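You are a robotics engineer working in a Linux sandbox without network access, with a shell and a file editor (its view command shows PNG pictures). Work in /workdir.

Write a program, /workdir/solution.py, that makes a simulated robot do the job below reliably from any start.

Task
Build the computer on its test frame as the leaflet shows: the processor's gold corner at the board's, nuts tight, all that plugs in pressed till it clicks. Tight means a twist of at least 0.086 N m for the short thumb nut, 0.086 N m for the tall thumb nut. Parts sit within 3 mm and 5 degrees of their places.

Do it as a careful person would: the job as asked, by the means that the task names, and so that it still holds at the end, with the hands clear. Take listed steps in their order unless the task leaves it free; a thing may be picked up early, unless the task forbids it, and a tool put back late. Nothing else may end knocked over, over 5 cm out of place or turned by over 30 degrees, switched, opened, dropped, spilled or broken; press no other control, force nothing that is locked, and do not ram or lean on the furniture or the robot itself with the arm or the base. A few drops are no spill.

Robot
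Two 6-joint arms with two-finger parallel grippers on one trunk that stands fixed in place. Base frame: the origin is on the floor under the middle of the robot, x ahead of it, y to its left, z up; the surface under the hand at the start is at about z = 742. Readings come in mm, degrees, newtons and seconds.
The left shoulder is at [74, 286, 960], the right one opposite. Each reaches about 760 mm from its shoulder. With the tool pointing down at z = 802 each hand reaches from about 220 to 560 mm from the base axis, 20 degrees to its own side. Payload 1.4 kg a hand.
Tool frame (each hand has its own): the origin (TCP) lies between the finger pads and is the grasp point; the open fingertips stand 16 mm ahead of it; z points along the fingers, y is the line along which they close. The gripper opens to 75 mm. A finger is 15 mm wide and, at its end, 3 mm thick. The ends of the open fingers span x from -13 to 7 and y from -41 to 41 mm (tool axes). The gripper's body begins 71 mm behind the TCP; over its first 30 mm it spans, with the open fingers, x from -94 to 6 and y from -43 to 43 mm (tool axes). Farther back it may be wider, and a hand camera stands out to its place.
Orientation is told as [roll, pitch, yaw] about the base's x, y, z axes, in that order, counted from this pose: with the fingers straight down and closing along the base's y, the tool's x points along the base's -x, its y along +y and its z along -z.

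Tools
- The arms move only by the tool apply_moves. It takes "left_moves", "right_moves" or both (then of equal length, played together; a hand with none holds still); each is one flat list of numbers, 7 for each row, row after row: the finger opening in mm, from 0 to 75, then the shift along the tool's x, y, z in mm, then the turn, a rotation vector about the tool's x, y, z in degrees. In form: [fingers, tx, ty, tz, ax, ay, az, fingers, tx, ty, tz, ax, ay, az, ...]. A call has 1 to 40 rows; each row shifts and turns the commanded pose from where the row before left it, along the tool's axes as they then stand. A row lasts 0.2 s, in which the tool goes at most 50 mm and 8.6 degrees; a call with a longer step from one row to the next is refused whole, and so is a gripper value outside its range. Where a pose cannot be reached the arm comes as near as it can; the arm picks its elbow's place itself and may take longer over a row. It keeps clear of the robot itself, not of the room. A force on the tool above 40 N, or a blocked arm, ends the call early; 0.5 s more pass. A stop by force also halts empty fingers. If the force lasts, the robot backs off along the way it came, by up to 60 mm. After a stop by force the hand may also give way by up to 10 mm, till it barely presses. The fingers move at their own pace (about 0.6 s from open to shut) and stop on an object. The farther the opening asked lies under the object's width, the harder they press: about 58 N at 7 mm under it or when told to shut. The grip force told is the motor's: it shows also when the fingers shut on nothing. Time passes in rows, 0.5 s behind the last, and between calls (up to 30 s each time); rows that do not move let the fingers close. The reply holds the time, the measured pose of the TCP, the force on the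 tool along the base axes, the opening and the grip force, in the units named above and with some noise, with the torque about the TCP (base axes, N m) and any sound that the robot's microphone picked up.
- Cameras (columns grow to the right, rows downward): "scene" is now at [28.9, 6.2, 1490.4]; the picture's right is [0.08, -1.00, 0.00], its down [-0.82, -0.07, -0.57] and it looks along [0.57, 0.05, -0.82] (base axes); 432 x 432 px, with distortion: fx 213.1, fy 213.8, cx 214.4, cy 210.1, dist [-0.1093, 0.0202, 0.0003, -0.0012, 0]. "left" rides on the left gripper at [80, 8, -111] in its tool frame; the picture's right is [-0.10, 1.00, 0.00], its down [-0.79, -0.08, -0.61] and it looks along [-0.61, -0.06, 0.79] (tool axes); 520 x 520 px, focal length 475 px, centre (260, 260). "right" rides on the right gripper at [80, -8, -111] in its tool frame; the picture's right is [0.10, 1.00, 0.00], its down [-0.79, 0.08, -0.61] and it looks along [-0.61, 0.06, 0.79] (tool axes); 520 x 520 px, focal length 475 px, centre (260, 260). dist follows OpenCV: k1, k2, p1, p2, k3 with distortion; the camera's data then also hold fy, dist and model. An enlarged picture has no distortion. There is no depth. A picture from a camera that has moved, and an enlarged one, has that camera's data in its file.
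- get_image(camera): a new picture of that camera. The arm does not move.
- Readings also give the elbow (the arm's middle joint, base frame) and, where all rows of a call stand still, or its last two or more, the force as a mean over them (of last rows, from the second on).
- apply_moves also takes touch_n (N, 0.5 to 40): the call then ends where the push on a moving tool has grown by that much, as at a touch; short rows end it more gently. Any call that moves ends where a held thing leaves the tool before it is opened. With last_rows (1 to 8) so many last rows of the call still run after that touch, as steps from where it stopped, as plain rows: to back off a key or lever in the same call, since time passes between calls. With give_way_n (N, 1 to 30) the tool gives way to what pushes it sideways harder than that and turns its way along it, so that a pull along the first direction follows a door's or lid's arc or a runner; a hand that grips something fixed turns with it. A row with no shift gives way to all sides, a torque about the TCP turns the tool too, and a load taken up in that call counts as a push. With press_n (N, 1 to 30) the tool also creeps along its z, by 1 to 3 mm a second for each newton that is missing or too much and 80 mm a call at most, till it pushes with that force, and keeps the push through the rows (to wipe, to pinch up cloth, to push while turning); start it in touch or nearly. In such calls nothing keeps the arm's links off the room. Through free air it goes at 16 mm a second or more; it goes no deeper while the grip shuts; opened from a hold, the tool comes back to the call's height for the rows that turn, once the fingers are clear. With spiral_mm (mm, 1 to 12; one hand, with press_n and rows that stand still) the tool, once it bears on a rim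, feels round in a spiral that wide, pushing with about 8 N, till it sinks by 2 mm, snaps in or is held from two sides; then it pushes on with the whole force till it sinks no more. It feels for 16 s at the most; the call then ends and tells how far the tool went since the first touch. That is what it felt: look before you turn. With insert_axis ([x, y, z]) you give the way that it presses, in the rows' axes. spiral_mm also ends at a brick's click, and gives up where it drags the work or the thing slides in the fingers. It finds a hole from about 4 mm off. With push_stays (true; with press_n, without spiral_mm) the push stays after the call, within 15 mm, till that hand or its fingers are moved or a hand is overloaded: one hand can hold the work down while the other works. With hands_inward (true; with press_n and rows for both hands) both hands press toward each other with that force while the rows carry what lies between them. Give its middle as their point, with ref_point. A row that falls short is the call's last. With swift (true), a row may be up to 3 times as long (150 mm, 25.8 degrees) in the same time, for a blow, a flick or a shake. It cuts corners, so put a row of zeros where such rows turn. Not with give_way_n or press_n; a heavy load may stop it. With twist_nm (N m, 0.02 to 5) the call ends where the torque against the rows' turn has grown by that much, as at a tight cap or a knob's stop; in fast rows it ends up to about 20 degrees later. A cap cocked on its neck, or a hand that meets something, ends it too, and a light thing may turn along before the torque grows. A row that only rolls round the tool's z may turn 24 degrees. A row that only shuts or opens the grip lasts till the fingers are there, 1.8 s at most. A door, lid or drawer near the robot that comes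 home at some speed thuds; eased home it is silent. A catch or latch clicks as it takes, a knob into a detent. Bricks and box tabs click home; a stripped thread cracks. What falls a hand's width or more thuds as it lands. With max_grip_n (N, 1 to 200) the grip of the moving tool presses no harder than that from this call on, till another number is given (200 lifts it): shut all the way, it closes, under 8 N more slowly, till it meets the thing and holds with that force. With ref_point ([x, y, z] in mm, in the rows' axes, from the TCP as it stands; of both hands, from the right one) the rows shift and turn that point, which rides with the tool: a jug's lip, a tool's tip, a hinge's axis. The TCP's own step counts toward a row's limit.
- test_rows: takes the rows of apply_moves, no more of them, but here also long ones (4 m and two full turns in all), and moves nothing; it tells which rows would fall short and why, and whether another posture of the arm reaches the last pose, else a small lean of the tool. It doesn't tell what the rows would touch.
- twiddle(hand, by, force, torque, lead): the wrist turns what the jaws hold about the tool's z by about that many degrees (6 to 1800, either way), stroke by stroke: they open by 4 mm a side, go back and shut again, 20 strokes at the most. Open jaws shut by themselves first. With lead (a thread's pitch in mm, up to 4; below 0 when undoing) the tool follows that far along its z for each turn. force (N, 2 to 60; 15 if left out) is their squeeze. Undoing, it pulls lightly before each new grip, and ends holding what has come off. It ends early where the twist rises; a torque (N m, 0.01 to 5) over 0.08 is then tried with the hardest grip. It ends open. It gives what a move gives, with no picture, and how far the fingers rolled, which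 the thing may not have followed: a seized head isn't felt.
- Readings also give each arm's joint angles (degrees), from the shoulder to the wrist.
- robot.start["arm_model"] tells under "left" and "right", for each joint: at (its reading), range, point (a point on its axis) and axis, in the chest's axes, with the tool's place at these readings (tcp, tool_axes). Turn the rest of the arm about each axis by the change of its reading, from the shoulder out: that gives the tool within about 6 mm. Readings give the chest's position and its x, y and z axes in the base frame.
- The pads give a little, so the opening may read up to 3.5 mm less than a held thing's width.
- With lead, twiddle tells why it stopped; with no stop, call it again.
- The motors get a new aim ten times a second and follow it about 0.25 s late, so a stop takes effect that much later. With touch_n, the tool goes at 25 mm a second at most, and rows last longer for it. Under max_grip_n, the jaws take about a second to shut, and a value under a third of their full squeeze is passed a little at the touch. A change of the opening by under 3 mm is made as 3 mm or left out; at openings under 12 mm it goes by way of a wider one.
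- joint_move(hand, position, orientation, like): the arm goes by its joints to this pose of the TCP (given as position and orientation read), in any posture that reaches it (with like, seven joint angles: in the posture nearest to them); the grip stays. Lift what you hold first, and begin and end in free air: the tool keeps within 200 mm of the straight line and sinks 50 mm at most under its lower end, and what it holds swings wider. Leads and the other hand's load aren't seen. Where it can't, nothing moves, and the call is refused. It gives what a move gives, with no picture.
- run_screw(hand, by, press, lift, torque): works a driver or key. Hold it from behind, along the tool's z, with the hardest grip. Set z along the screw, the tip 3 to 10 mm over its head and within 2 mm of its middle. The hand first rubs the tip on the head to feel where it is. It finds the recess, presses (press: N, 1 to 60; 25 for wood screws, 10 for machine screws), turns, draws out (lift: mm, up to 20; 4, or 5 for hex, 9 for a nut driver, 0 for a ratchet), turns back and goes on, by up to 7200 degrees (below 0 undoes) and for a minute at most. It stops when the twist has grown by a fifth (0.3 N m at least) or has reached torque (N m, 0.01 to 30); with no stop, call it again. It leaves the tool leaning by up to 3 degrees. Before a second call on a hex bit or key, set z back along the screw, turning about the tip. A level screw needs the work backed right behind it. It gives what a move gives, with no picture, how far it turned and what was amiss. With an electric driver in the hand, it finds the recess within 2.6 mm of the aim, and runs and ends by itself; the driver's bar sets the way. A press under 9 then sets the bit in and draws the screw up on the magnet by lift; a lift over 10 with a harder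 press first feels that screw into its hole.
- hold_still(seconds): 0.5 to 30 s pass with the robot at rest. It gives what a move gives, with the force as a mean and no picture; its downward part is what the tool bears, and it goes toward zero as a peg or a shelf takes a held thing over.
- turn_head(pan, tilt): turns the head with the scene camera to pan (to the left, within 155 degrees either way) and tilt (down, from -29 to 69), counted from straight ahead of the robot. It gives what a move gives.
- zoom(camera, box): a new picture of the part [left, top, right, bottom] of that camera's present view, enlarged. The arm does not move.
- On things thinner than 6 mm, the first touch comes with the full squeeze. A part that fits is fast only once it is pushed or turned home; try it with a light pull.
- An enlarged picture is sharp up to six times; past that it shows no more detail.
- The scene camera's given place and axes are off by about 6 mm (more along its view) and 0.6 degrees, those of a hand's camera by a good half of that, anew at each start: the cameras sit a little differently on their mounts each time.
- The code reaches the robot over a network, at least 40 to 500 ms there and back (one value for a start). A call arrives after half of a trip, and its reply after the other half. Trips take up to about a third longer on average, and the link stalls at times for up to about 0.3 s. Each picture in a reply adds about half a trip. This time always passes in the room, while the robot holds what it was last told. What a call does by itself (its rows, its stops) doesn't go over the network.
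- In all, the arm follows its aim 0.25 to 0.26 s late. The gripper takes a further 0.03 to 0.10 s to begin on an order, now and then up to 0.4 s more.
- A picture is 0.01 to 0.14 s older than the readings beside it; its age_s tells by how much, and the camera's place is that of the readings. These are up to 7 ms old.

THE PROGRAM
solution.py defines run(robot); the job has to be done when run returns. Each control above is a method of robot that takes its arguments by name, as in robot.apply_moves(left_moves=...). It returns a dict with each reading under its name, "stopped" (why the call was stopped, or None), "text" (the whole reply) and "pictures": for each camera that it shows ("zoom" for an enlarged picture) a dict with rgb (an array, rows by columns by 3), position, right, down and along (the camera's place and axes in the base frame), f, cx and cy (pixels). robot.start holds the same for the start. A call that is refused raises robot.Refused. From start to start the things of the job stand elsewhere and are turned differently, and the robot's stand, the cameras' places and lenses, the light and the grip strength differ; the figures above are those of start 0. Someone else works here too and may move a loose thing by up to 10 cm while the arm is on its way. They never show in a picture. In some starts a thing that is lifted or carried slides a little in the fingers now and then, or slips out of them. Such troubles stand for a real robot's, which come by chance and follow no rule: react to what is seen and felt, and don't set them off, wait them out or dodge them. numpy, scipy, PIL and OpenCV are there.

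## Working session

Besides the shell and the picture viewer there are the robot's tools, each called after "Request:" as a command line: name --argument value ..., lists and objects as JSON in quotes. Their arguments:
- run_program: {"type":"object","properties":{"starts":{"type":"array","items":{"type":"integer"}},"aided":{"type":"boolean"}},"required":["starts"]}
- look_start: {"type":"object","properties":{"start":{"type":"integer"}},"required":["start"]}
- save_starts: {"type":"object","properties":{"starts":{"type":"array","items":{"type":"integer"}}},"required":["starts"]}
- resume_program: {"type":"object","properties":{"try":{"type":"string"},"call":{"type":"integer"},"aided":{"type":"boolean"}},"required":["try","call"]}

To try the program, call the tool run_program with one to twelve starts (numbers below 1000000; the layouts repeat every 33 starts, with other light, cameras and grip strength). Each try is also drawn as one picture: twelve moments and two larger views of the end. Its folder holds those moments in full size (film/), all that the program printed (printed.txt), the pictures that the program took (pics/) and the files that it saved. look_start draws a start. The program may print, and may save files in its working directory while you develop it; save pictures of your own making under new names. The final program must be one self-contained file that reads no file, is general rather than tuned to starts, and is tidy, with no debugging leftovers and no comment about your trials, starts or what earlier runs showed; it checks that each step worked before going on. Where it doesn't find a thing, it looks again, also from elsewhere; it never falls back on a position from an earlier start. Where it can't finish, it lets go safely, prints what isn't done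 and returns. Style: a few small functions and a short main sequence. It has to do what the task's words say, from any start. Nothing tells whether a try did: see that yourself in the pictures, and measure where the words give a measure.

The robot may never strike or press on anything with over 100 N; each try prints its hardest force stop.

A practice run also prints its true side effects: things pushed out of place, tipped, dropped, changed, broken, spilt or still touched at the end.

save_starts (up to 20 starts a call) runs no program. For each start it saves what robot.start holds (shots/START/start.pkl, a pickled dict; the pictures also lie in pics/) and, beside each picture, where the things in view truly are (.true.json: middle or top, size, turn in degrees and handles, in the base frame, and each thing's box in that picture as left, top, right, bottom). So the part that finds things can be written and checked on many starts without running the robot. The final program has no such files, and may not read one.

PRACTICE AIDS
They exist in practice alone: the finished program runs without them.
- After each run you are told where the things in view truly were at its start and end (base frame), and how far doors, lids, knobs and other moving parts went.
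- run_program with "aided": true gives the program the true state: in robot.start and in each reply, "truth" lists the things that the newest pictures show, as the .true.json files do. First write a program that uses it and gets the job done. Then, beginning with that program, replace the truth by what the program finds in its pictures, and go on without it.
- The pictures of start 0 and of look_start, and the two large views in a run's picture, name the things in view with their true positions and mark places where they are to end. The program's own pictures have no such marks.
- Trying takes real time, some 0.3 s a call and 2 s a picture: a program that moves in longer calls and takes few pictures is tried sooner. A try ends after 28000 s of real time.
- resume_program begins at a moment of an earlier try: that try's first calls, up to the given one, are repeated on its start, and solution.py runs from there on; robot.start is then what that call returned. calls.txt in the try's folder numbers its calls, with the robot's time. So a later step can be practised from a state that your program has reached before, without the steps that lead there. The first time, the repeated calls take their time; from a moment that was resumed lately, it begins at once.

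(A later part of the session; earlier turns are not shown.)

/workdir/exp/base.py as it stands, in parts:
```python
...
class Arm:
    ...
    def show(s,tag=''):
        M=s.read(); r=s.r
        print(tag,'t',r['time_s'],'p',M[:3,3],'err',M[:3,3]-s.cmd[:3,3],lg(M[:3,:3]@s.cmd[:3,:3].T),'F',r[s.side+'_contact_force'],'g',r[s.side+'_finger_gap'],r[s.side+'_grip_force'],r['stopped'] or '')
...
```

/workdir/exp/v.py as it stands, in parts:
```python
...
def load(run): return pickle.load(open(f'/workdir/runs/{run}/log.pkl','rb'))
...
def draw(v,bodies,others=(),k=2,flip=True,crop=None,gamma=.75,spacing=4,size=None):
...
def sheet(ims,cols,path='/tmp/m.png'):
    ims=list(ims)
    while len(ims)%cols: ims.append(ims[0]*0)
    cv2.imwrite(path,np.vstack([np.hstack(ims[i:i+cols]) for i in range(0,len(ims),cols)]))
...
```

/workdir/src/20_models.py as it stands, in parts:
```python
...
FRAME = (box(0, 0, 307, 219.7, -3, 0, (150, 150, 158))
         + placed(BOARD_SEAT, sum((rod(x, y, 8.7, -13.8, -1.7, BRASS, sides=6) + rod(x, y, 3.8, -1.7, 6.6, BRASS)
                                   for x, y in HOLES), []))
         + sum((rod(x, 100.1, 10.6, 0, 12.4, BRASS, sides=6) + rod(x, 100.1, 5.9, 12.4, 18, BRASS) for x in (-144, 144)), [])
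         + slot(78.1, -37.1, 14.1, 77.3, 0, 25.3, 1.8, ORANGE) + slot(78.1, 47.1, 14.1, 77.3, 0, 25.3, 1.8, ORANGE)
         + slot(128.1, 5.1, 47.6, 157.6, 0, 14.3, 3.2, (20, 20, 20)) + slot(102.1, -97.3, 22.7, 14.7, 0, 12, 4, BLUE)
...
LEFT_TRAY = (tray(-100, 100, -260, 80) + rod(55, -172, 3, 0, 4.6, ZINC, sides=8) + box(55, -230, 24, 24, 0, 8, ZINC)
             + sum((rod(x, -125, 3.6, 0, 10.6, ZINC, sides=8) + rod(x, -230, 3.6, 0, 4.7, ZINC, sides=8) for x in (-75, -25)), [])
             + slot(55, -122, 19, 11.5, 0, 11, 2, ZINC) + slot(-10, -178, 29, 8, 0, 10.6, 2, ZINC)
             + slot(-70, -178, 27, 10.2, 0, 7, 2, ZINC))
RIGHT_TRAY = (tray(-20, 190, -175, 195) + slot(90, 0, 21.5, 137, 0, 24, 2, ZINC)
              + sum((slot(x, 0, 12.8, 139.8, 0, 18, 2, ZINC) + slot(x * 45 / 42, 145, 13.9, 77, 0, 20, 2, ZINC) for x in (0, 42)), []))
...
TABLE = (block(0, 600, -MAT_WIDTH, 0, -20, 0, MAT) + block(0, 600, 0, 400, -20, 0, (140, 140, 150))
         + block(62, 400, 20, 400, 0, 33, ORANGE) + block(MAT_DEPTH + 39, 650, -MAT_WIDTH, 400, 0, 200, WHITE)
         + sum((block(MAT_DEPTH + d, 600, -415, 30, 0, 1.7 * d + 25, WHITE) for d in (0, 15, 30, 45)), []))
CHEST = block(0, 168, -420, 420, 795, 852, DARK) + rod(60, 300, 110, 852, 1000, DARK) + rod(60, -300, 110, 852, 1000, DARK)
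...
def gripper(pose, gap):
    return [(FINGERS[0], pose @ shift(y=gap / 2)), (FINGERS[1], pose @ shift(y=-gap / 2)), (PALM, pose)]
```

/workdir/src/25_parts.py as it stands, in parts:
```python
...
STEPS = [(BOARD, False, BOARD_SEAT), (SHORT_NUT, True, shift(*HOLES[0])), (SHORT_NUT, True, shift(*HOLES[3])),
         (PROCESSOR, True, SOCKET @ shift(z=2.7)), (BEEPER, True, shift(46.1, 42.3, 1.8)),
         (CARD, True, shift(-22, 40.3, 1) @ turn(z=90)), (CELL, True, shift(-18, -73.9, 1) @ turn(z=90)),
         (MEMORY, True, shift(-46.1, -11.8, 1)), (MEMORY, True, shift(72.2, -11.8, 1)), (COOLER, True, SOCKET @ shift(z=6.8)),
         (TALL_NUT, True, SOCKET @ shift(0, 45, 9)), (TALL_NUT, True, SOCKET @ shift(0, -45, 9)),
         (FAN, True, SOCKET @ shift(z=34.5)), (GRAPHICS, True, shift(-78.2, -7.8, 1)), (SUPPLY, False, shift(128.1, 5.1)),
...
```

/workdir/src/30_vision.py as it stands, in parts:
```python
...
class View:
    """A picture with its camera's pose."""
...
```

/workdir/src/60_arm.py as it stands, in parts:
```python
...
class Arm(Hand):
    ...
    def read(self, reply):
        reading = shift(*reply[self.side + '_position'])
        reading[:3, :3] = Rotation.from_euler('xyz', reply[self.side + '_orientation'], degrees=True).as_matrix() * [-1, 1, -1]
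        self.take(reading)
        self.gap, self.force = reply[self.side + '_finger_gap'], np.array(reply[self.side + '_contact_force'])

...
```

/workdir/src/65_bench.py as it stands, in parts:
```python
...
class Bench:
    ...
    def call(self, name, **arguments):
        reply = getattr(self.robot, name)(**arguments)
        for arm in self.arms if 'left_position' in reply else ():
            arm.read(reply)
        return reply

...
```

```bash
cd /workdir && sed -e 's/\[ */[/g; s/  */ /g' runs/014_start0/trace.txt | cut -c1-230
```

```text
1 t1 . turn_
3 t7 . apply l n24 p[150.6 520.6 999.7] F[1.1 0.7 0.9] g74.9 left joints allow a turn about the tool's z of: [100.0, -150.0]
4 t11 . apply r n17 p[151. -521. 999.8] F[0.9 -0.5 0.1] g74.9 right joints allow a turn about the tool's z of: [150.0, -90.0]
16 t11 ~ 0 left tray 0.53 [-3.2 -1.9 4.5 -0. -0.2 0. ] 0.3s
16 t11 ~ 0 right tray 0.49 [1.4 -0.6 -2.4 0.2 -0.1 0. ] 0.3s
16 t11 ~ 0 frame 0.49 [0.5 0.1 -0.7 0. -0. -0. ] 0.3s
16 t11 ~ 0 main board 0.53 [0.3 0.1 -0. 0. -0. -0.1] 0.1s
16 t11 ~ 0 frame 0.5 [0.2 -0. -0.4 0. -0. 0. ] 0.1s
16 t11 ~ 0 left tray 0.61 [-0.2 -0.1 0.1 0. 0. -0. ] 0.1s
16 t11 ~ 0 right tray 0.59 [0.1 -0.2 -0.2 0. -0. 0. ] 0.1s
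16 t11 STATE s
17 t50 . apply l n30 p[416.7 60.4 806.7] F[0.7 -0.3 1.5] g30.1 left joints allow a turn about the tool's z of: [120.0, -110.0]
18 t50 ~ 18 frame 0.49 [-3.5 -4.9 -3.9 -0.7 1.8 -2.3] 0.2s
18 t50 ~ 18 left 0.48 [0.9 -1.6 -4.4 0.1 0. 0.1] 0.1s
19 t51 . apply l n3 p[415.2 63.3 772.5] F[-4.1 1.5 0.4] g30.1 left joints allow a turn about the tool's z of: [120.0, -120.0]
20 t51 ~ 20 left 0.49 [0. -0. -0.1 0. -0. 0. ] 0.1s
21 t52 . apply l n1 p[415.2 61.9 766.9] F[-7.9 4.8 1.1] g30.1 left joints allow a turn about the tool's z of: [120.0, -120.0]
22 t52 ~ 22 left 0.49 [0. -0. -0.1 0. -0. 0. ] 0.1s
22 t52 touch 4 [-50.6 -20. 4.1] 179.97
23 t53 . apply l n1 p[416. 61.1 766. ] F[-2.1 0.9 1.6] g30.1 left joints allow a turn about the tool's z of: [120.0, -120.0]
24 t53 ~ 24 left 0.49 [0. -0. -0. 0. 0. 0.] 0.1s
24 t53 touch 1 [-49.7 -19.7 3.3] 179.88
25 t54 . apply l n1 p[416.1 60.4 765.9] F[-7.5 4.6 4.9] g30.1 left joints allow a turn about the tool's z of: [120.0, -120.0]
26 t54 ~ 26 left 0.48 [0. -0. -0. 0. -0. 0.] 0.1s
26 t54 touch -2 [-49.7 -19.3 3.2] 179.81
27 t56 . apply l n1 p[416.2 60.7 765.8] F[-2.9 1.5 4.4] g30.1 left joints allow a turn about the tool's z of: [120.0, -120.0]
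28 t56 ~ 28 left 0.49 [0. -0. -0. 0. -0. 0.] 0.1s
28 t56 touch -5 [-49.7 -19.3 3. ] 179.82
29 t56 . apply l n1 p[416.2 60.7 765.5] F[-4.3 1.8 5.2] g30.1 left joints allow a turn about the tool's z of: [120.0, -120.0]
30 t56 touch -8 [-49.6 -19.3 3.1] 179.81
31 t58 . apply l n2 p[414.8 62.4 783.9] F[8.6 -4.9 -2.5] g30.1 left joints allow a turn about the tool's z of: [120.0, -120.0]
31 t58 STEP 0 main board
31 t58 STATE 0
31 t58 way [('left', np.float64(44.7), array([12. , -11.7, 9.9]), 0)] 1.66 [440.4 50.4 762.7]
32 t64 . apply l n20 p[523.9 287.6 814.6] F[3.1 -0.6 0.4] g56.3 left joints allow a turn about the tool's z of: [30.0, -210.0]
33 t64 ~ 33 main board 0.66 [-2. 1.4 -2.2 -0.4 -0.2 0.2] 0.2s
33 t64 ~ 33 left tray 0.64 [0.1 0.1 -0. 0. -0.1 0. ] 0.0s
34 t64 ~ 34 main board 0.66 [-0. -0. 0. -0. 0. 0.] 0.1s
35 t66 . apply l n3 p[524.9 293.7 792. ] F[1.3 -1.6 2.4] g56.3 left joints allow a turn about the tool's z of: [30.0, -210.0]
36 t66 ~ 36 main board 0.59 [0.2 0.7 -0.4 -0. 0. 0. ] 0.1s
37 t67 . apply l n1 p[523.3 294.2 788.1] F[-9.7 -0.3 1. ] g56.3 left joints allow a turn about the tool's z of: [30.0, -210.0]
38 t68 . apply l n1 p[523.4 292.2 780.5] F[6.7 -0.4 3.5] g56.3 left joints allow a turn about the tool's z of: [30.0, -210.0]
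39 t68 . apply l n1 p[523.3 293.9 780.1] F[-5.1 -0.1 4.9] g56.3 left joints allow a turn about the tool's z of: [30.0, -210.0]
40 t69 . apply l n1 p[523.4 293.7 780. ] F[-1.8 -1. 6.5] g56.3 left joints allow a turn about the tool's z of: [30.0, -210.0]
41 t69 ~ 41 main board 0.54 [-0. -1. -0.4 -0. -0. 0. ] 0.1s
42 t70 . apply l n1 p[523.4 293.2 780.1] F[-2.2 1.3 7.2] g56.3 left joints allow a turn about the tool's z of: [30.0, -210.0]
43 t71 . apply l n1 p[523.5 293.7 779.6] F[-6.1 0.3 9.4] g56.3 left joints allow a turn about the tool's z of: [30.0, -210.0]
44 t73 . apply l n1 p[522.9 293.6 780. ] F[2.7 -0.4 8.2] g44.2 left joints allow a turn about the tool's z of: [30.0, -210.0]
45 t74 . apply l n4 p[513.5 292.4 789.6] F[-2.3 0.2 -4.2] g44.2 left joints allow a turn about the tool's z of: [30.0, -210.0]
46 t78 . apply l n18 p[431.5 34. 810.5] F[1.7 -0.8 -0.9] g44.2 left joints allow a turn about the tool's z of: [60.0, -170.0]
47 t78 ~ 47 frame 0.72 [1.5 -2.4 1.1 -0.7 -0.1 0. ] 0.2s
48 t78 ~ 48 main board 0.53 [0.1 -1.8 -0.3 -0.2 -0.1 -0.2] 0.3s
49 t80 . apply l n2 p[428.3 39.8 790.8] F[1.4 -2.2 -3.5] g44.2 left joints allow a turn about the tool's z of: [60.0, -170.0]
50 t80 ~ 50 frame 0.47 [-0. 0.2 -0.1 0. 0.1 -0. ] 0.1s
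50 t80 ~ 50 main board 0.54 [-0. -0.1 -0. -0. 0. -0. ] 0.1s
50 t80 off [0.5 0.1 11.6 0.3 -0.2 -0. ]
51 t82 . apply l n1 p[428.7 40.5 788.4] F[0.5 -0.2 -1.5] g44.2 left joints allow a turn about the tool's z of: [60.0, -170.0]
51 t82 aligned [0.4 0.1 9.2 0.3 -0.2 0. ]
52 t83 . apply l n4 p[428.5 41.4 780.6] F[-9.3 6.8 1.3] g44.2 left joints allow a turn about the tool's z of: [60.0, -170.0]
52 t83 pecked [-0.7 -0.1 1.4 0.1 0.1 0.1]
53 t83 ~ 53 frame 0.38 [0.3 0.2 -0.2 -0. -0. 0. ] 0.1s
53 t83 ~ 53 main board 0.54 [-0. -0. -0. 0.2 0. 0. ] 0.1s
53 t83 off [-1. -0.1 1.2 0. 0.4 0.1]
54 t84 . apply l n1 p[428.6 42. 781.8] F[-5.6 4.3 -2.2] g44.2 left joints allow a turn about the tool's z of: [60.0, -170.0]
55 t86 . apply l n1 p[427.6 40.6 781.2] F[-0.3 -0.2 -0.5] g56.3 left joints allow a turn about the tool's z of: [60.0, -170.0]
56 t87 . apply l n4 p[431.5 41.5 831.7] F[1.1 0. -1. ] g56.3 left joints allow a turn about the tool's z of: [60.0, -170.0]
57 t87 ~ 57 main board 0.66 [-0.8 -0.5 -0.6 -0.2 0.1 -0.2] 0.3s
57 t87 ~ 57 frame 0.63 [-0.8 -0. 0.2 -0.1 0.1 -0. ] 0.1s
57 t87 ~ 57 right tray 0.0 [0. 0. 0. -0. 0. 0.] 0.1s
58 t87 ~ 58 main board 0.66 [0. 0. -0.1 -0. 0. -0. ] 0.1s
58 t87 seated [-1. 0.3 2.2 -0. 0.5 -0.1]
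58 t87 STEP 1 short thumb nut
58 t87 STATE 1
59 t93 . apply l n18 p[290.3 289.1 823. ] F[0.5 -0.5 -0.4] g74.9 left joints allow a turn about the tool's z of: [120.0, -120.0]
60 t93 ~ 60 left tray 0.62 [-1.5 0.3 -2.7 0.4 0.3 -0.1] 0.1s
62 t99 . apply l n25 p[317.5 284. 811.7] F[-0.5 0.3 -0.1] g74.9 left joints allow a turn about the tool's z of: [0.0, -240.0]
63 t99 ~ 63 left tray 0.62 [-3.2 -1.3 -1.6 -0. 0.8 0. ] 0.1s
64 t99 ~ 64 short thumb nut 0.58 [-0.2 -0.2 0. -2.6 -1.9 0.1] 0.1s
64 t99 way [('left', np.int64(16), array([10.1, 0. , 20.9]), 31)] 4.61 [513.5 128.4 765.6]
65 t108 . apply l n29 p[280.8 292.7 806.6] F[0.4 -0.2 0.3] g27.2 left joints allow a turn about the tool's z of: [150.0, -90.0]
66 t108 ~ 66 left tray 0.83 [-0.7 -0.5 0.5 -0. 0.2 0.1] 0.1s
67 t108 ~ 67 short thumb nut 0.48 [0.1 0.2 0.7 0.3 0.6 0.1] 0.1s
68 t109 . apply l n2 p[284.3 293.2 783.1] F[-0.2 0.3 1.3] g27.2 left joints allow a turn about the tool's z of: [150.0, -90.0]
69 t109 ~ 69 short thumb nut 0.49 [-0.2 -0.1 0.2 0.1 0.2 -0.1] 0.1s
70 t111 . apply l n2 p[283.6 293. 766.7] F[-4.7 -1.7 2.5] g27.2 left joints allow a turn about the tool's z of: [150.0, -90.0]
71 t111 ~ 71 short thumb nut 0.48 [-0.3 -0.5 -0.3 0.3 0.4 -0.1] 0.1s
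72 t112 . apply l n1 p[283.9 293.4 766.9] F[-0.2 -0.1 0.6] g13.8 left joints allow a turn about the tool's z of: [150.0, -90.0]
73 t113 . apply l n4 p[284.2 292.6 809.2] F[0.5 1. -2.3] g13.8 left joints allow a turn about the tool's z of: [150.0, -90.0]
74 t120 . apply l n33 p[510. 140.4 815.6] F[-4.1 -0.1 0.4] g13.8 left joints allow a turn about the tool's z of: [60.0, -170.0]
75 t120 ~ 75 main board 0.53 [0.2 0.8 -1.1 -0.5 0. -0.2] 0.2s
75 t120 ~ 75 frame 0.52 [0.1 -0.2 0.2 0.4 -0.3 -0. ] 0.1s
75 t120 ~ 75 right tray 0.7 [-0.1 0. 0.8 -0. 0.1 0. ] 0.1s
76 t120 ~ 76 short thumb nut 0.56 [0. 0.1 0.4 -0.1 -0.4 -0.1] 0.1s
77 t122 . apply l n2 p[510.5 138.7 793.8] F[-0.6 -0.8 1.1] g13.8 left joints allow a turn about the tool's z of: [60.0, -170.0]
78 t122 ~ 78 main board 0.48 [0.2 0.4 -0.7 -0.1 -0.1 -0.1] 0.2s
78 t122 ~ 78 frame 0.41 [0. -0.1 0.3 -0.1 -0.1 -0. ] 0.1s
78 t122 ~ 78 right tray 0.4 [0.3 0.1 -0.4 0. 0.1 0.1] 0.1s
78 t122 ~ 78 short thumb nut 0.53 [-0. -0. 0. 0. 0. -0.] 0.0s
78 t122 off [-0. -0. 10. -0.2 0.2 -0. ]
79 t124 . apply l n1 p[512.2 138.3 793.1] F[0.9 0.3 3.4] g13.8 left joints allow a turn about the tool's z of: [60.0, -170.0]
80 t125 . apply l n1 p[511.1 137.3 792.6] F[1.2 0.9 1.3] g13.8 left joints allow a turn about the tool's z of: [60.0, -170.0]
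81 t125 . apply l n1 p[511.8 138.1 792.4] F[1. 1.1 0. ] g13.8 left joints allow a turn about the tool's z of: [60.0, -170.0]
81 t125 aligned [0.3 1.2 8.1 0.2 -0. -0. ]
82 t127 . apply l n4 p[509.7 137.2 788.1] F[3.6 0.9 2.2] g13.8 left joints allow a turn about the tool's z of: [60.0, -170.0]
82 t127 pecked [1.1 -1. 3.7 0.1 0.1 -0.2]
83 t127 ~ 83 main board 0.51 [-0.5 0.6 -0.7 0. -0.1 0. ] 0.1s
83 t127 ~ 83 frame 0.34 [-0.1 -0.1 0.2 -0. 0. 0. ] 0.1s
83 t127 ~ 83 right tray 0.46 [0.2 0.1 -0.4 0. 0.1 0. ] 0.1s
83 t127 ~ 83 short thumb nut 0.54 [0. -0.1 -0.1 -0.2 0.1 0. ] 0.0s
83 t127 off [1.2 0. 4. 0.1 -0.2 -0.1]
84 t128 . apply l n1 p[510.8 137.1 789.9] F[1.9 -0.3 -4.3] g13.8 left joints allow a turn about the tool's z of: [60.0, -170.0]
85 t128 ~ 85 main board 0.49 [0.3 0.2 0.7 -0. -0.1 0. ] 0.1s
85 t128 ~ 85 frame 0.0 [0. 0. 0. 0. 0. -0.] 0.1s
85 t128 ~ 85 right tray 0.39 [0.3 0. 0.3 -0.1 -0. 0. ] 0.1s
85 t128 ~ 85 short thumb nut 0.57 [-0. -0. 0. -0. 0. 0.] 0.0s
85 t128 off [1.4 0.2 4.4 0.2 -0.2 -0.2]
86 t130 . apply l n1 p[510.8 137.8 788.8] F[4.4 -1.2 -4.2] g13.8 left joints allow a turn about the tool's z of: [60.0, -170.0]
87 t130 . apply l n1 p[511.1 137.1 794.2] F[8.1 -0.4 -5.3] g13.8 left joints allow a turn about the tool's z of: [60.0, -170.0]
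88 t131 . apply l n1 p[507.4 138.5 794. ] F[-3.9 0. 1.2] g13.8 left joints allow a turn about the tool's z of: [60.0, -170.0]
88 t131 aligned [0. -3.5 9.3 -0.9 -0. -0.1]
89 t133 . apply l n4 p[509.3 140.7 791.2] F[-5. -0.9 3.1] g13.8 left joints allow a turn about the tool's z of: [60.0, -180.0]
89 t133 pecked [-2.2 -1.3 6.5 -0.5 0.3 0.3]
90 t133 ~ 90 main board 0.52 [-0.2 0.4 -1. 0. -0. 0. ] 0.2s
90 t133 ~ 90 frame 0.39 [0. -0. 0.1 -0. -0. 0. ] 0.1s
90 t133 ~ 90 right tray 0.44 [-0.1 0.1 -0.2 0. 0.1 -0. ] 0.1s
90 t133 ~ 90 short thumb nut 0.56 [-0.1 0.1 -0. 0.1 0.1 0. ] 0.0s
90 t133 off [-0.6 -1.8 6.8 -0.7 0.4 0.2]
91 t134 . apply l n1 p[508.3 139.3 793.2] F[3.2 -0.7 -3.3] g13.8 left joints allow a turn about the tool's z of: [60.0, -170.0]
92 t134 ~ 92 main board 0.41 [0. 0.2 0.8 -0. -0. 0. ] 0.1s
92 t134 ~ 92 frame 0.0 [0. 0. 0. -0. -0. 0.] 0.1s
92 t134 ~ 92 right tray 0.33 [0.1 0. 0.3 -0.1 -0. 0. ] 0.1s
92 t134 ~ 92 short thumb nut 0.56 [-0. 0. -0. 0. 0. 0.] 0.0s
92 t134 off [-0.8 -2.4 7.2 -0.8 0.4 0.1]
93 t136 . apply l n1 p[508.7 139.1 792.1] F[-0.2 0. -0.9] g13.8 left joints allow a turn about the tool's z of: [60.0, -170.0]
94 t136 . apply l n1 p[512. 138.7 793.9] F[2.4 -0.2 0.2] g13.8 left joints allow a turn about the tool's z of: [60.0, -170.0]
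95 t137 . apply l n1 p[511.2 139.1 793.8] F[4.4 -0.6 -3.2] g13.8 left joints allow a turn about the tool's z of: [60.0, -170.0]
95 t137 aligned [-0.5 0.8 9.1 0.2 0. 0.1]
96 t139 . apply l n4 p[511.8 139.4 790.6] F[-0.8 0.2 4.7] g13.8 left joints allow a turn about the tool's z of: [60.0, -180.0]
96 t139 pecked [-0.7 1.3 5.9 -0. -0.2 0.4]
97 t139 ~ 97 main board 0.52 [0.1 0.2 -1. 0. -0. 0. ] 0.2s
97 t139 ~ 97 frame 0.37 [-0. -0.1 0.1 -0. -0. 0. ] 0.1s
97 t139 ~ 97 right tray 0.44 [0. 0.1 -0.3 0. 0.1 0. ] 0.1s
97 t139 ~ 97 short thumb nut 0.6 [0. -0. -0. 0.1 0. 0. ] 0.0s
97 t139 off [-0.3 1.3 6.7 0. -0.2 0.3]
98 t140 . apply l n1 p[510.8 138. 793. ] F[-0.1 -1. -3.2] g13.8 left joints allow a turn about the tool's z of: [60.0, -170.0]
99 t140 ~ 99 main board 0.51 [0. -0.1 0.7 -0. 0. -0. ] 0.1s
99 t140 ~ 99 frame 0.0 [0. 0. 0. 0. 0. -0.] 0.1s
99 t140 ~ 99 right tray 0.44 [-0.1 -0. 0.2 -0. -0. -0. ] 0.1s
99 t140 ~ 99 short thumb nut 0.61 [-0. 0. -0. 0. 0. 0.] 0.0s
99 t140 off [0.6 0.6 7. -0.1 -0.1 0.1]
100 t141 . apply l n1 p[510.8 138.1 792.2] F[0. -0.5 -1.3] g13.8 left joints allow a turn about the tool's z of: [60.0, -170.0]
100 t141 aligned [0.5 0.2 7.4 -0.1 -0.1 0. ]
101 t143 . apply l n4 p[510.3 138. 791.1] F[0.7 0.9 5.6] g13.8 left joints allow a turn about the tool's z of: [60.0, -180.0]
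101 t143 pecked [0.6 -0.2 6.3 0.1 -0.1 0.1]
102 t143 ~ 102 main board 0.5 [-0.2 -0.1 -0.4 0. 0. -0. ] 0.1s
102 t143 ~ 102 frame 0.34 [-0.1 -0.2 0.1 -0. -0. 0. ] 0.1s
102 t143 ~ 102 right tray 0.46 [-0.2 0.1 -0.3 0. 0. -0. ] 0.1s
102 t143 ~ 102 short thumb nut 0.62 [0. -0. 0. -0. -0. -0.] 0.0s
102 t143 off [0.2 0.5 6.6 0.2 -0.2 0. ]
103 t144 . apply l n1 p[508.9 139.4 792.7] F[-1.3 -0.4 0.7] g13.8 left joints allow a turn about the tool's z of: [60.0, -170.0]
104 t144 ~ 104 main board 0.52 [0.3 0.2 0.6 -0. -0. 0. ] 0.1s
104 t144 ~ 104 frame 0.37 [0.2 -0. 0.2 -0. -0. 0. ] 0.1s
104 t144 ~ 104 right tray 0.46 [-0.1 0. 0.1 -0. -0. -0. ] 0.1s
104 t144 ~ 104 short thumb nut 0.54 [-0. 0. -0. -0. 0. 0.] 0.0s
104 t144 off [0.3 -2.3 7.1 -0.7 0. 0. ]
105 t146 . apply l n1 p[509.4 138. 792.7] F[0.8 -0.3 -1.8] g13.8 left joints allow a turn about the tool's z of: [60.0, -170.0]
106 t146 . apply l n1 p[510.2 138.2 793.4] F[-6.3 -0.3 0.6] g13.8 left joints allow a turn about the tool's z of: [60.0, -180.0]
106 t146 aligned [0.4 -0.4 8.5 -0.1 0. 0. ]
107 t148 . apply l n4 p[511. 140.3 790.9] F[-4.4 -1.2 5.1] g13.8 left joints allow a turn about the tool's z of: [60.0, -180.0]
107 t148 pecked [-1.8 0.5 5.9 0.1 0.3 0.1]
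108 t148 ~ 108 main board 0.0 [0. 0. 0. 0. 0. 0.] 0.1s
108 t148 ~ 108 frame 0.38 [0.1 0.4 -0.5 -0. 0. -0. ] 0.1s
108 t148 ~ 108 right tray 0.43 [0.5 0.1 -0.4 0. 0.1 0.1] 0.1s
108 t148 ~ 108 short thumb nut 0.64 [-0. 0. -0. 0. 0. 0.] 0.0s
108 t148 off [-1.4 0.4 6.5 0.2 0.2 -0.1]
109 t149 . apply l n1 p[510.6 139.8 793.3] F[-4.8 -2.4 0. ] g13.8 left joints allow a turn about the tool's z of: [60.0, -180.0]
110 t149 ~ 110 main board 0.46 [0.1 0.2 0.5 -0. -0. -0. ] 0.1s
110 t149 ~ 110 frame 0.0 [0. 0. 0. -0. -0. -0.] 0.1s
110 t149 ~ 110 right tray 0.53 [-0. -0. 0.3 -0.1 -0.1 -0. ] 0.1s
110 t149 ~ 110 short thumb nut 0.56 [-0. 0. 0. -0. -0. 0.] 0.0s
110 t149 off [-1. -0.1 7.5 -0.2 0.2 -0.2]
111 t150 . apply l n1 p[510.1 138.3 792.6] F[0. 0.3 -1.2] g13.8 left joints allow a turn about the tool's z of: [60.0, -180.0]
111 t150 aligned [0.2 -0.7 7.6 -0.2 0.2 -0.3]
112 t152 . apply l n4 p[512. 139.9 791.2] F[-1.8 0. 3.7] g13.8 left joints allow a turn about the tool's z of: [60.0, -180.0]
112 t152 pecked [-1.4 1.6 6.2 0.4 0.2 0.3]
113 t152 ~ 113 main board 0.52 [-0.3 0. -0.7 0. -0. -0. ] 0.1s
113 t152 ~ 113 frame 0.37 [-0.1 -0.1 0.1 -0. -0. 0. ] 0.1s
113 t152 ~ 113 right tray 0.47 [-0. 0.1 -0.2 0. 0. 0. ] 0.1s
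113 t152 ~ 113 short thumb nut 0.62 [-0. -0. 0. -0. 0. -0.] 0.0s
113 t152 off [-1.3 2.2 6.7 0.5 0.2 0.2]
```

View /workdir/runs/014_start0/film.png

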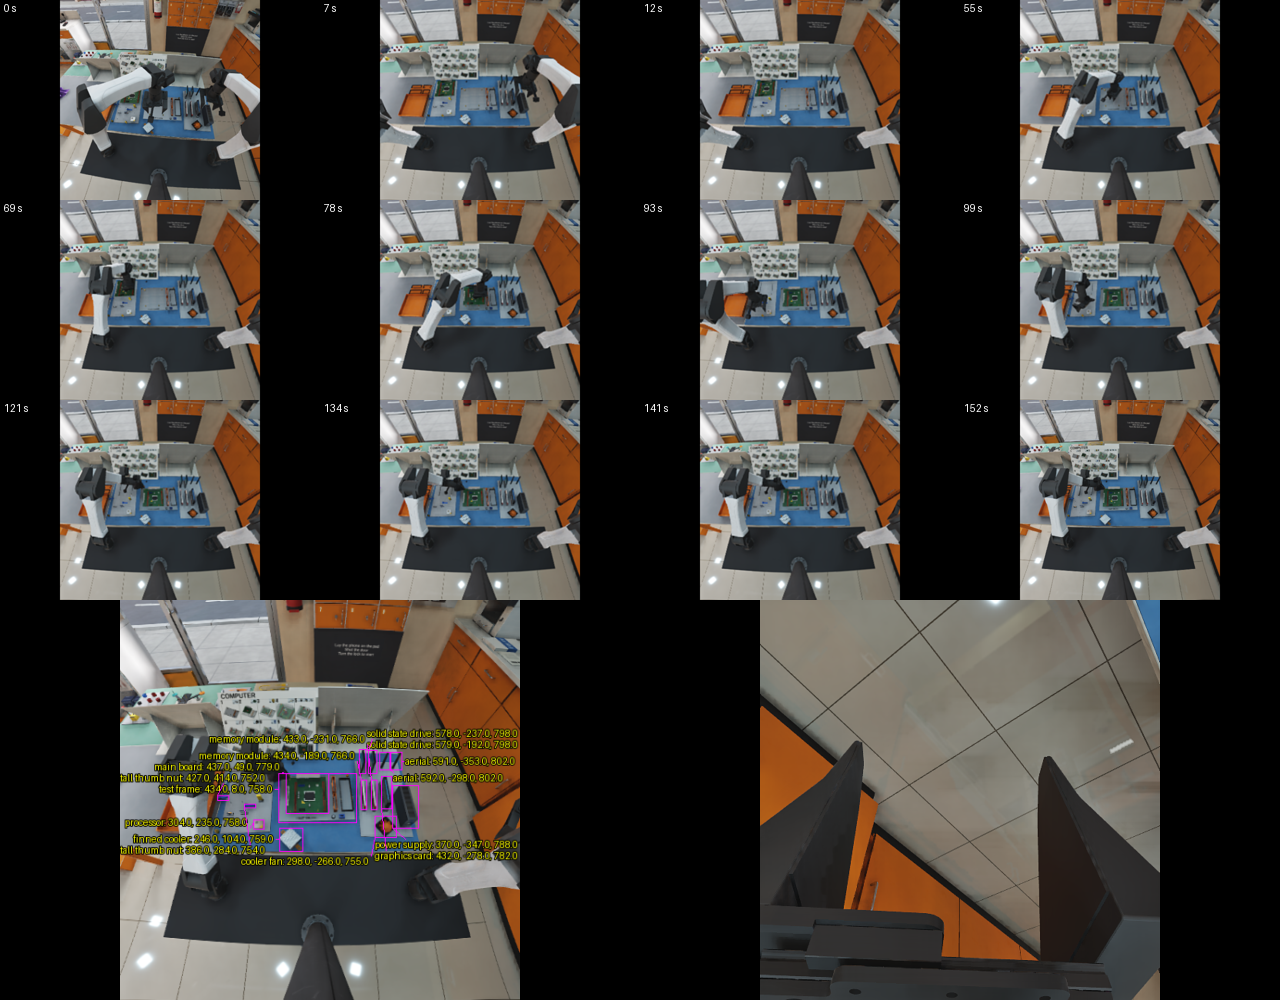

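```bash
cd /workdir && cat >> exp/v.py <<'E'
def seen(run): return pickle.load(open(f'/workdir/runs/{run}/seen.pkl','rb'))
SHAPES={k.name:k.solids for k,_,_ in STEPS}|{'table':TABLE,'frame':FRAME,'left tray':LEFT_TRAY,'right tray':RIGHT_TRAY,'chest':CHEST}
def viewat(run,call):
    f=glob.glob(f'/workdir/runs/{run}/pics/{call:03d}_*.png')[0]; j=json.load(open(f[:-4]+'.json')); j=j.get('camera',j) if isinstance(j.get('camera'),dict) else j
    rgb=cv2.imread(f)[...,::-1]; v=View({**j,'rgb':rgb}); v.raw=rgb; return v
def shot(run,call,names=None,size=520,crop=None,marks=True):
    v=viewat(run,call); e=[e for e in seen(run)['seen'] if e['call']==call]
    if not e or not marks: return draw(v,[],size=size,crop=crop)
    e=e[-1]; v.pose=e['camera']; hands=[b for P,g in e['hands'] for b in gripper(P,g)]
    B=[(SHAPES[n],P) for n,P in e['poses'] if n not in('table','chest') and (names is None or n in names)]; O=[(SHAPES[n],P) for n,P in e['poses'] if names is not None and n not in names]
    im=draw(v,B+(hands if names is None else []),O+(hands if names is not None else []),size=size,crop=crop,spacing=6); cv2.putText(im,str(call),(4,16),0,.55,(0,255,255),2); return im
E
cat > exp/show.py <<'E'
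# show.py run cols size call[n] ...   (n = no marks)
exec(open('/workdir/exp/v.py').read())
run,cols,size=sys.argv[1],int(sys.argv[2]),int(sys.argv[3])
if os.path.exists('/tmp/m.png'): os.remove('/tmp/m.png')
def one(c):
    r=run
    if ':' in c: r,c=c.split(':')
    return shot(r,int(c.rstrip('n')),size=size,marks=not c.endswith('n'))
sheet([one(c) for c in sys.argv[4:]],cols)
E
cat > exp/tr.sh <<'E'
# tr.sh run [from] [to] [level]   level 0: notes only, 1: + moves, 2: + fits
awk -v a=${2:-0} -v b=${3:-99999} -v l=${4:-0} '$1>=a && $1<=b { if ($3=="~" && l<2 && !($0 ~ / 0\.0 \[/ && l==1)) next; if ($3=="." && l<1 && $0 !~ /stop|ound|reach|twid/) next; print }' /workdir/runs/$1/trace.txt | sed -e "s/ [a-z]* joints allow[^]]*]//g; s/\[ */[/g; s/  */ /g; s/\. / /g; s/\.\]/]/g; s/ \]/]/g; s/-0 /0 /g; s/ apply//; s/np\.[a-z]*64//g" | cut -c1-${W:-200}
E
cat runs/014_start0/pics/028_left.json | head -c 600; python exp/show.py 014_start0 3 520 28n 58 83 102 78n 83n
```

```text
cat: runs/014_start0/pics/028_left.json: No such file or directory
Traceback (most recent call last):
  File "/workdir/exp/show.py", line 9, in <module>
    sheet([one(c) for c in sys.argv[4:]],cols)
           ~~~^^^
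  File "/workdir/exp/show.py", line 8, in one
    return shot(r,int(c.rstrip('n')),size=size,marks=not c.endswith('n'))
  File "<string>", line 104, in shot
  File "<string>", line 101, in viewat
IndexError: list index out of range
```

View /tmp/m.png

```text
The path /tmp/m.png does not exist. Please provide a valid path.
```

```bash
cd /workdir && ls runs/014_start0/pics | grep png | tr '\n' ' '; cat runs/014_start0/pics/0[23]*_left.json | head -c 500
```

```text
000_left.png 000_right.png 000_scene.png 002_scene.png 006_zoom.png 007_zoom.png 008_zoom.png 009_zoom.png 010_zoom.png 011_zoom.png 012_zoom.png 014_zoom.png 015_zoom.png 016_zoom.png 017_zoom.png 018_zoom.png 021_left.png 023_left.png 025_left.png 027_left.png 029_left.png 032_left.png 034_left.png 038_left.png 039_zoom.png 041_zoom.png 047_zoom.png 054_left.png 055_zoom.png 057_zoom.png 060_zoom.png 065_left.png 066_zoom.png 069_left.png 070_zoom.png 073_left.png 074_zoom.png 077_left.png 078_zoom.png 080_zoom.png 082_zoom.png 087_left.png 088_zoom.png 090_zoom.png 096_zoom.png 098_zoom.png 103_zoom.png 106_zoom.png 111_zoom.png 113_zoom.png 117_zoom.png 119_zoom.png 123_zoom.png 126_zoom.png 129_zoom.png {"position": [350.9, 108.8, 917.2], "right": [0.5832, 0.8122, -0.0037], "down": [0.6376, -0.4551, 0.6216], "along": [0.5032, -0.3649, -0.7834], "f": 474.7, "cx": 260.0, "cy": 260.0, "age_s": 0.096}{"position": [353.9, 111.5, 886.6], "right": [0.6077, 0.7939, -0.02], "down": [0.6463, -0.4797, 0.5935], "along": [0.4616, -0.3736, -0.8046], "f": 474.7, "cx": 260.0, "cy": 260.0, "age_s": 0.108}{"position": [354.3, 111.6, 880.5], "right": [0.6137, 0.789, -0.0299], "down": [0.6429, -0.4774, 0.5989], "a
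```

```bash
cd /workdir && python - <<'E'
s=open('exp/v.py').read()
s=s.replace("    f=glob.glob(f'/workdir/runs/{run}/pics/{call:03d}_*.png')[0]; j=","""    C=[int(l.split()[0]) for l in open(f'/workdir/runs/{run}/calls.txt') if l.split()[-1] in('zoom','get_image')]
    F=sorted(glob.glob(f'/workdir/runs/{run}/pics/*.png'),key=lambda f:int(os.path.basename(f).split('_')[0]))
    f=F[C.index(call)-len(C)]; j=""")
open('exp/v.py','w').write(s)
E
python exp/show.py 014_start0 3 520 28n 58 83 102 78n 83n
```

```text
(no output)
```

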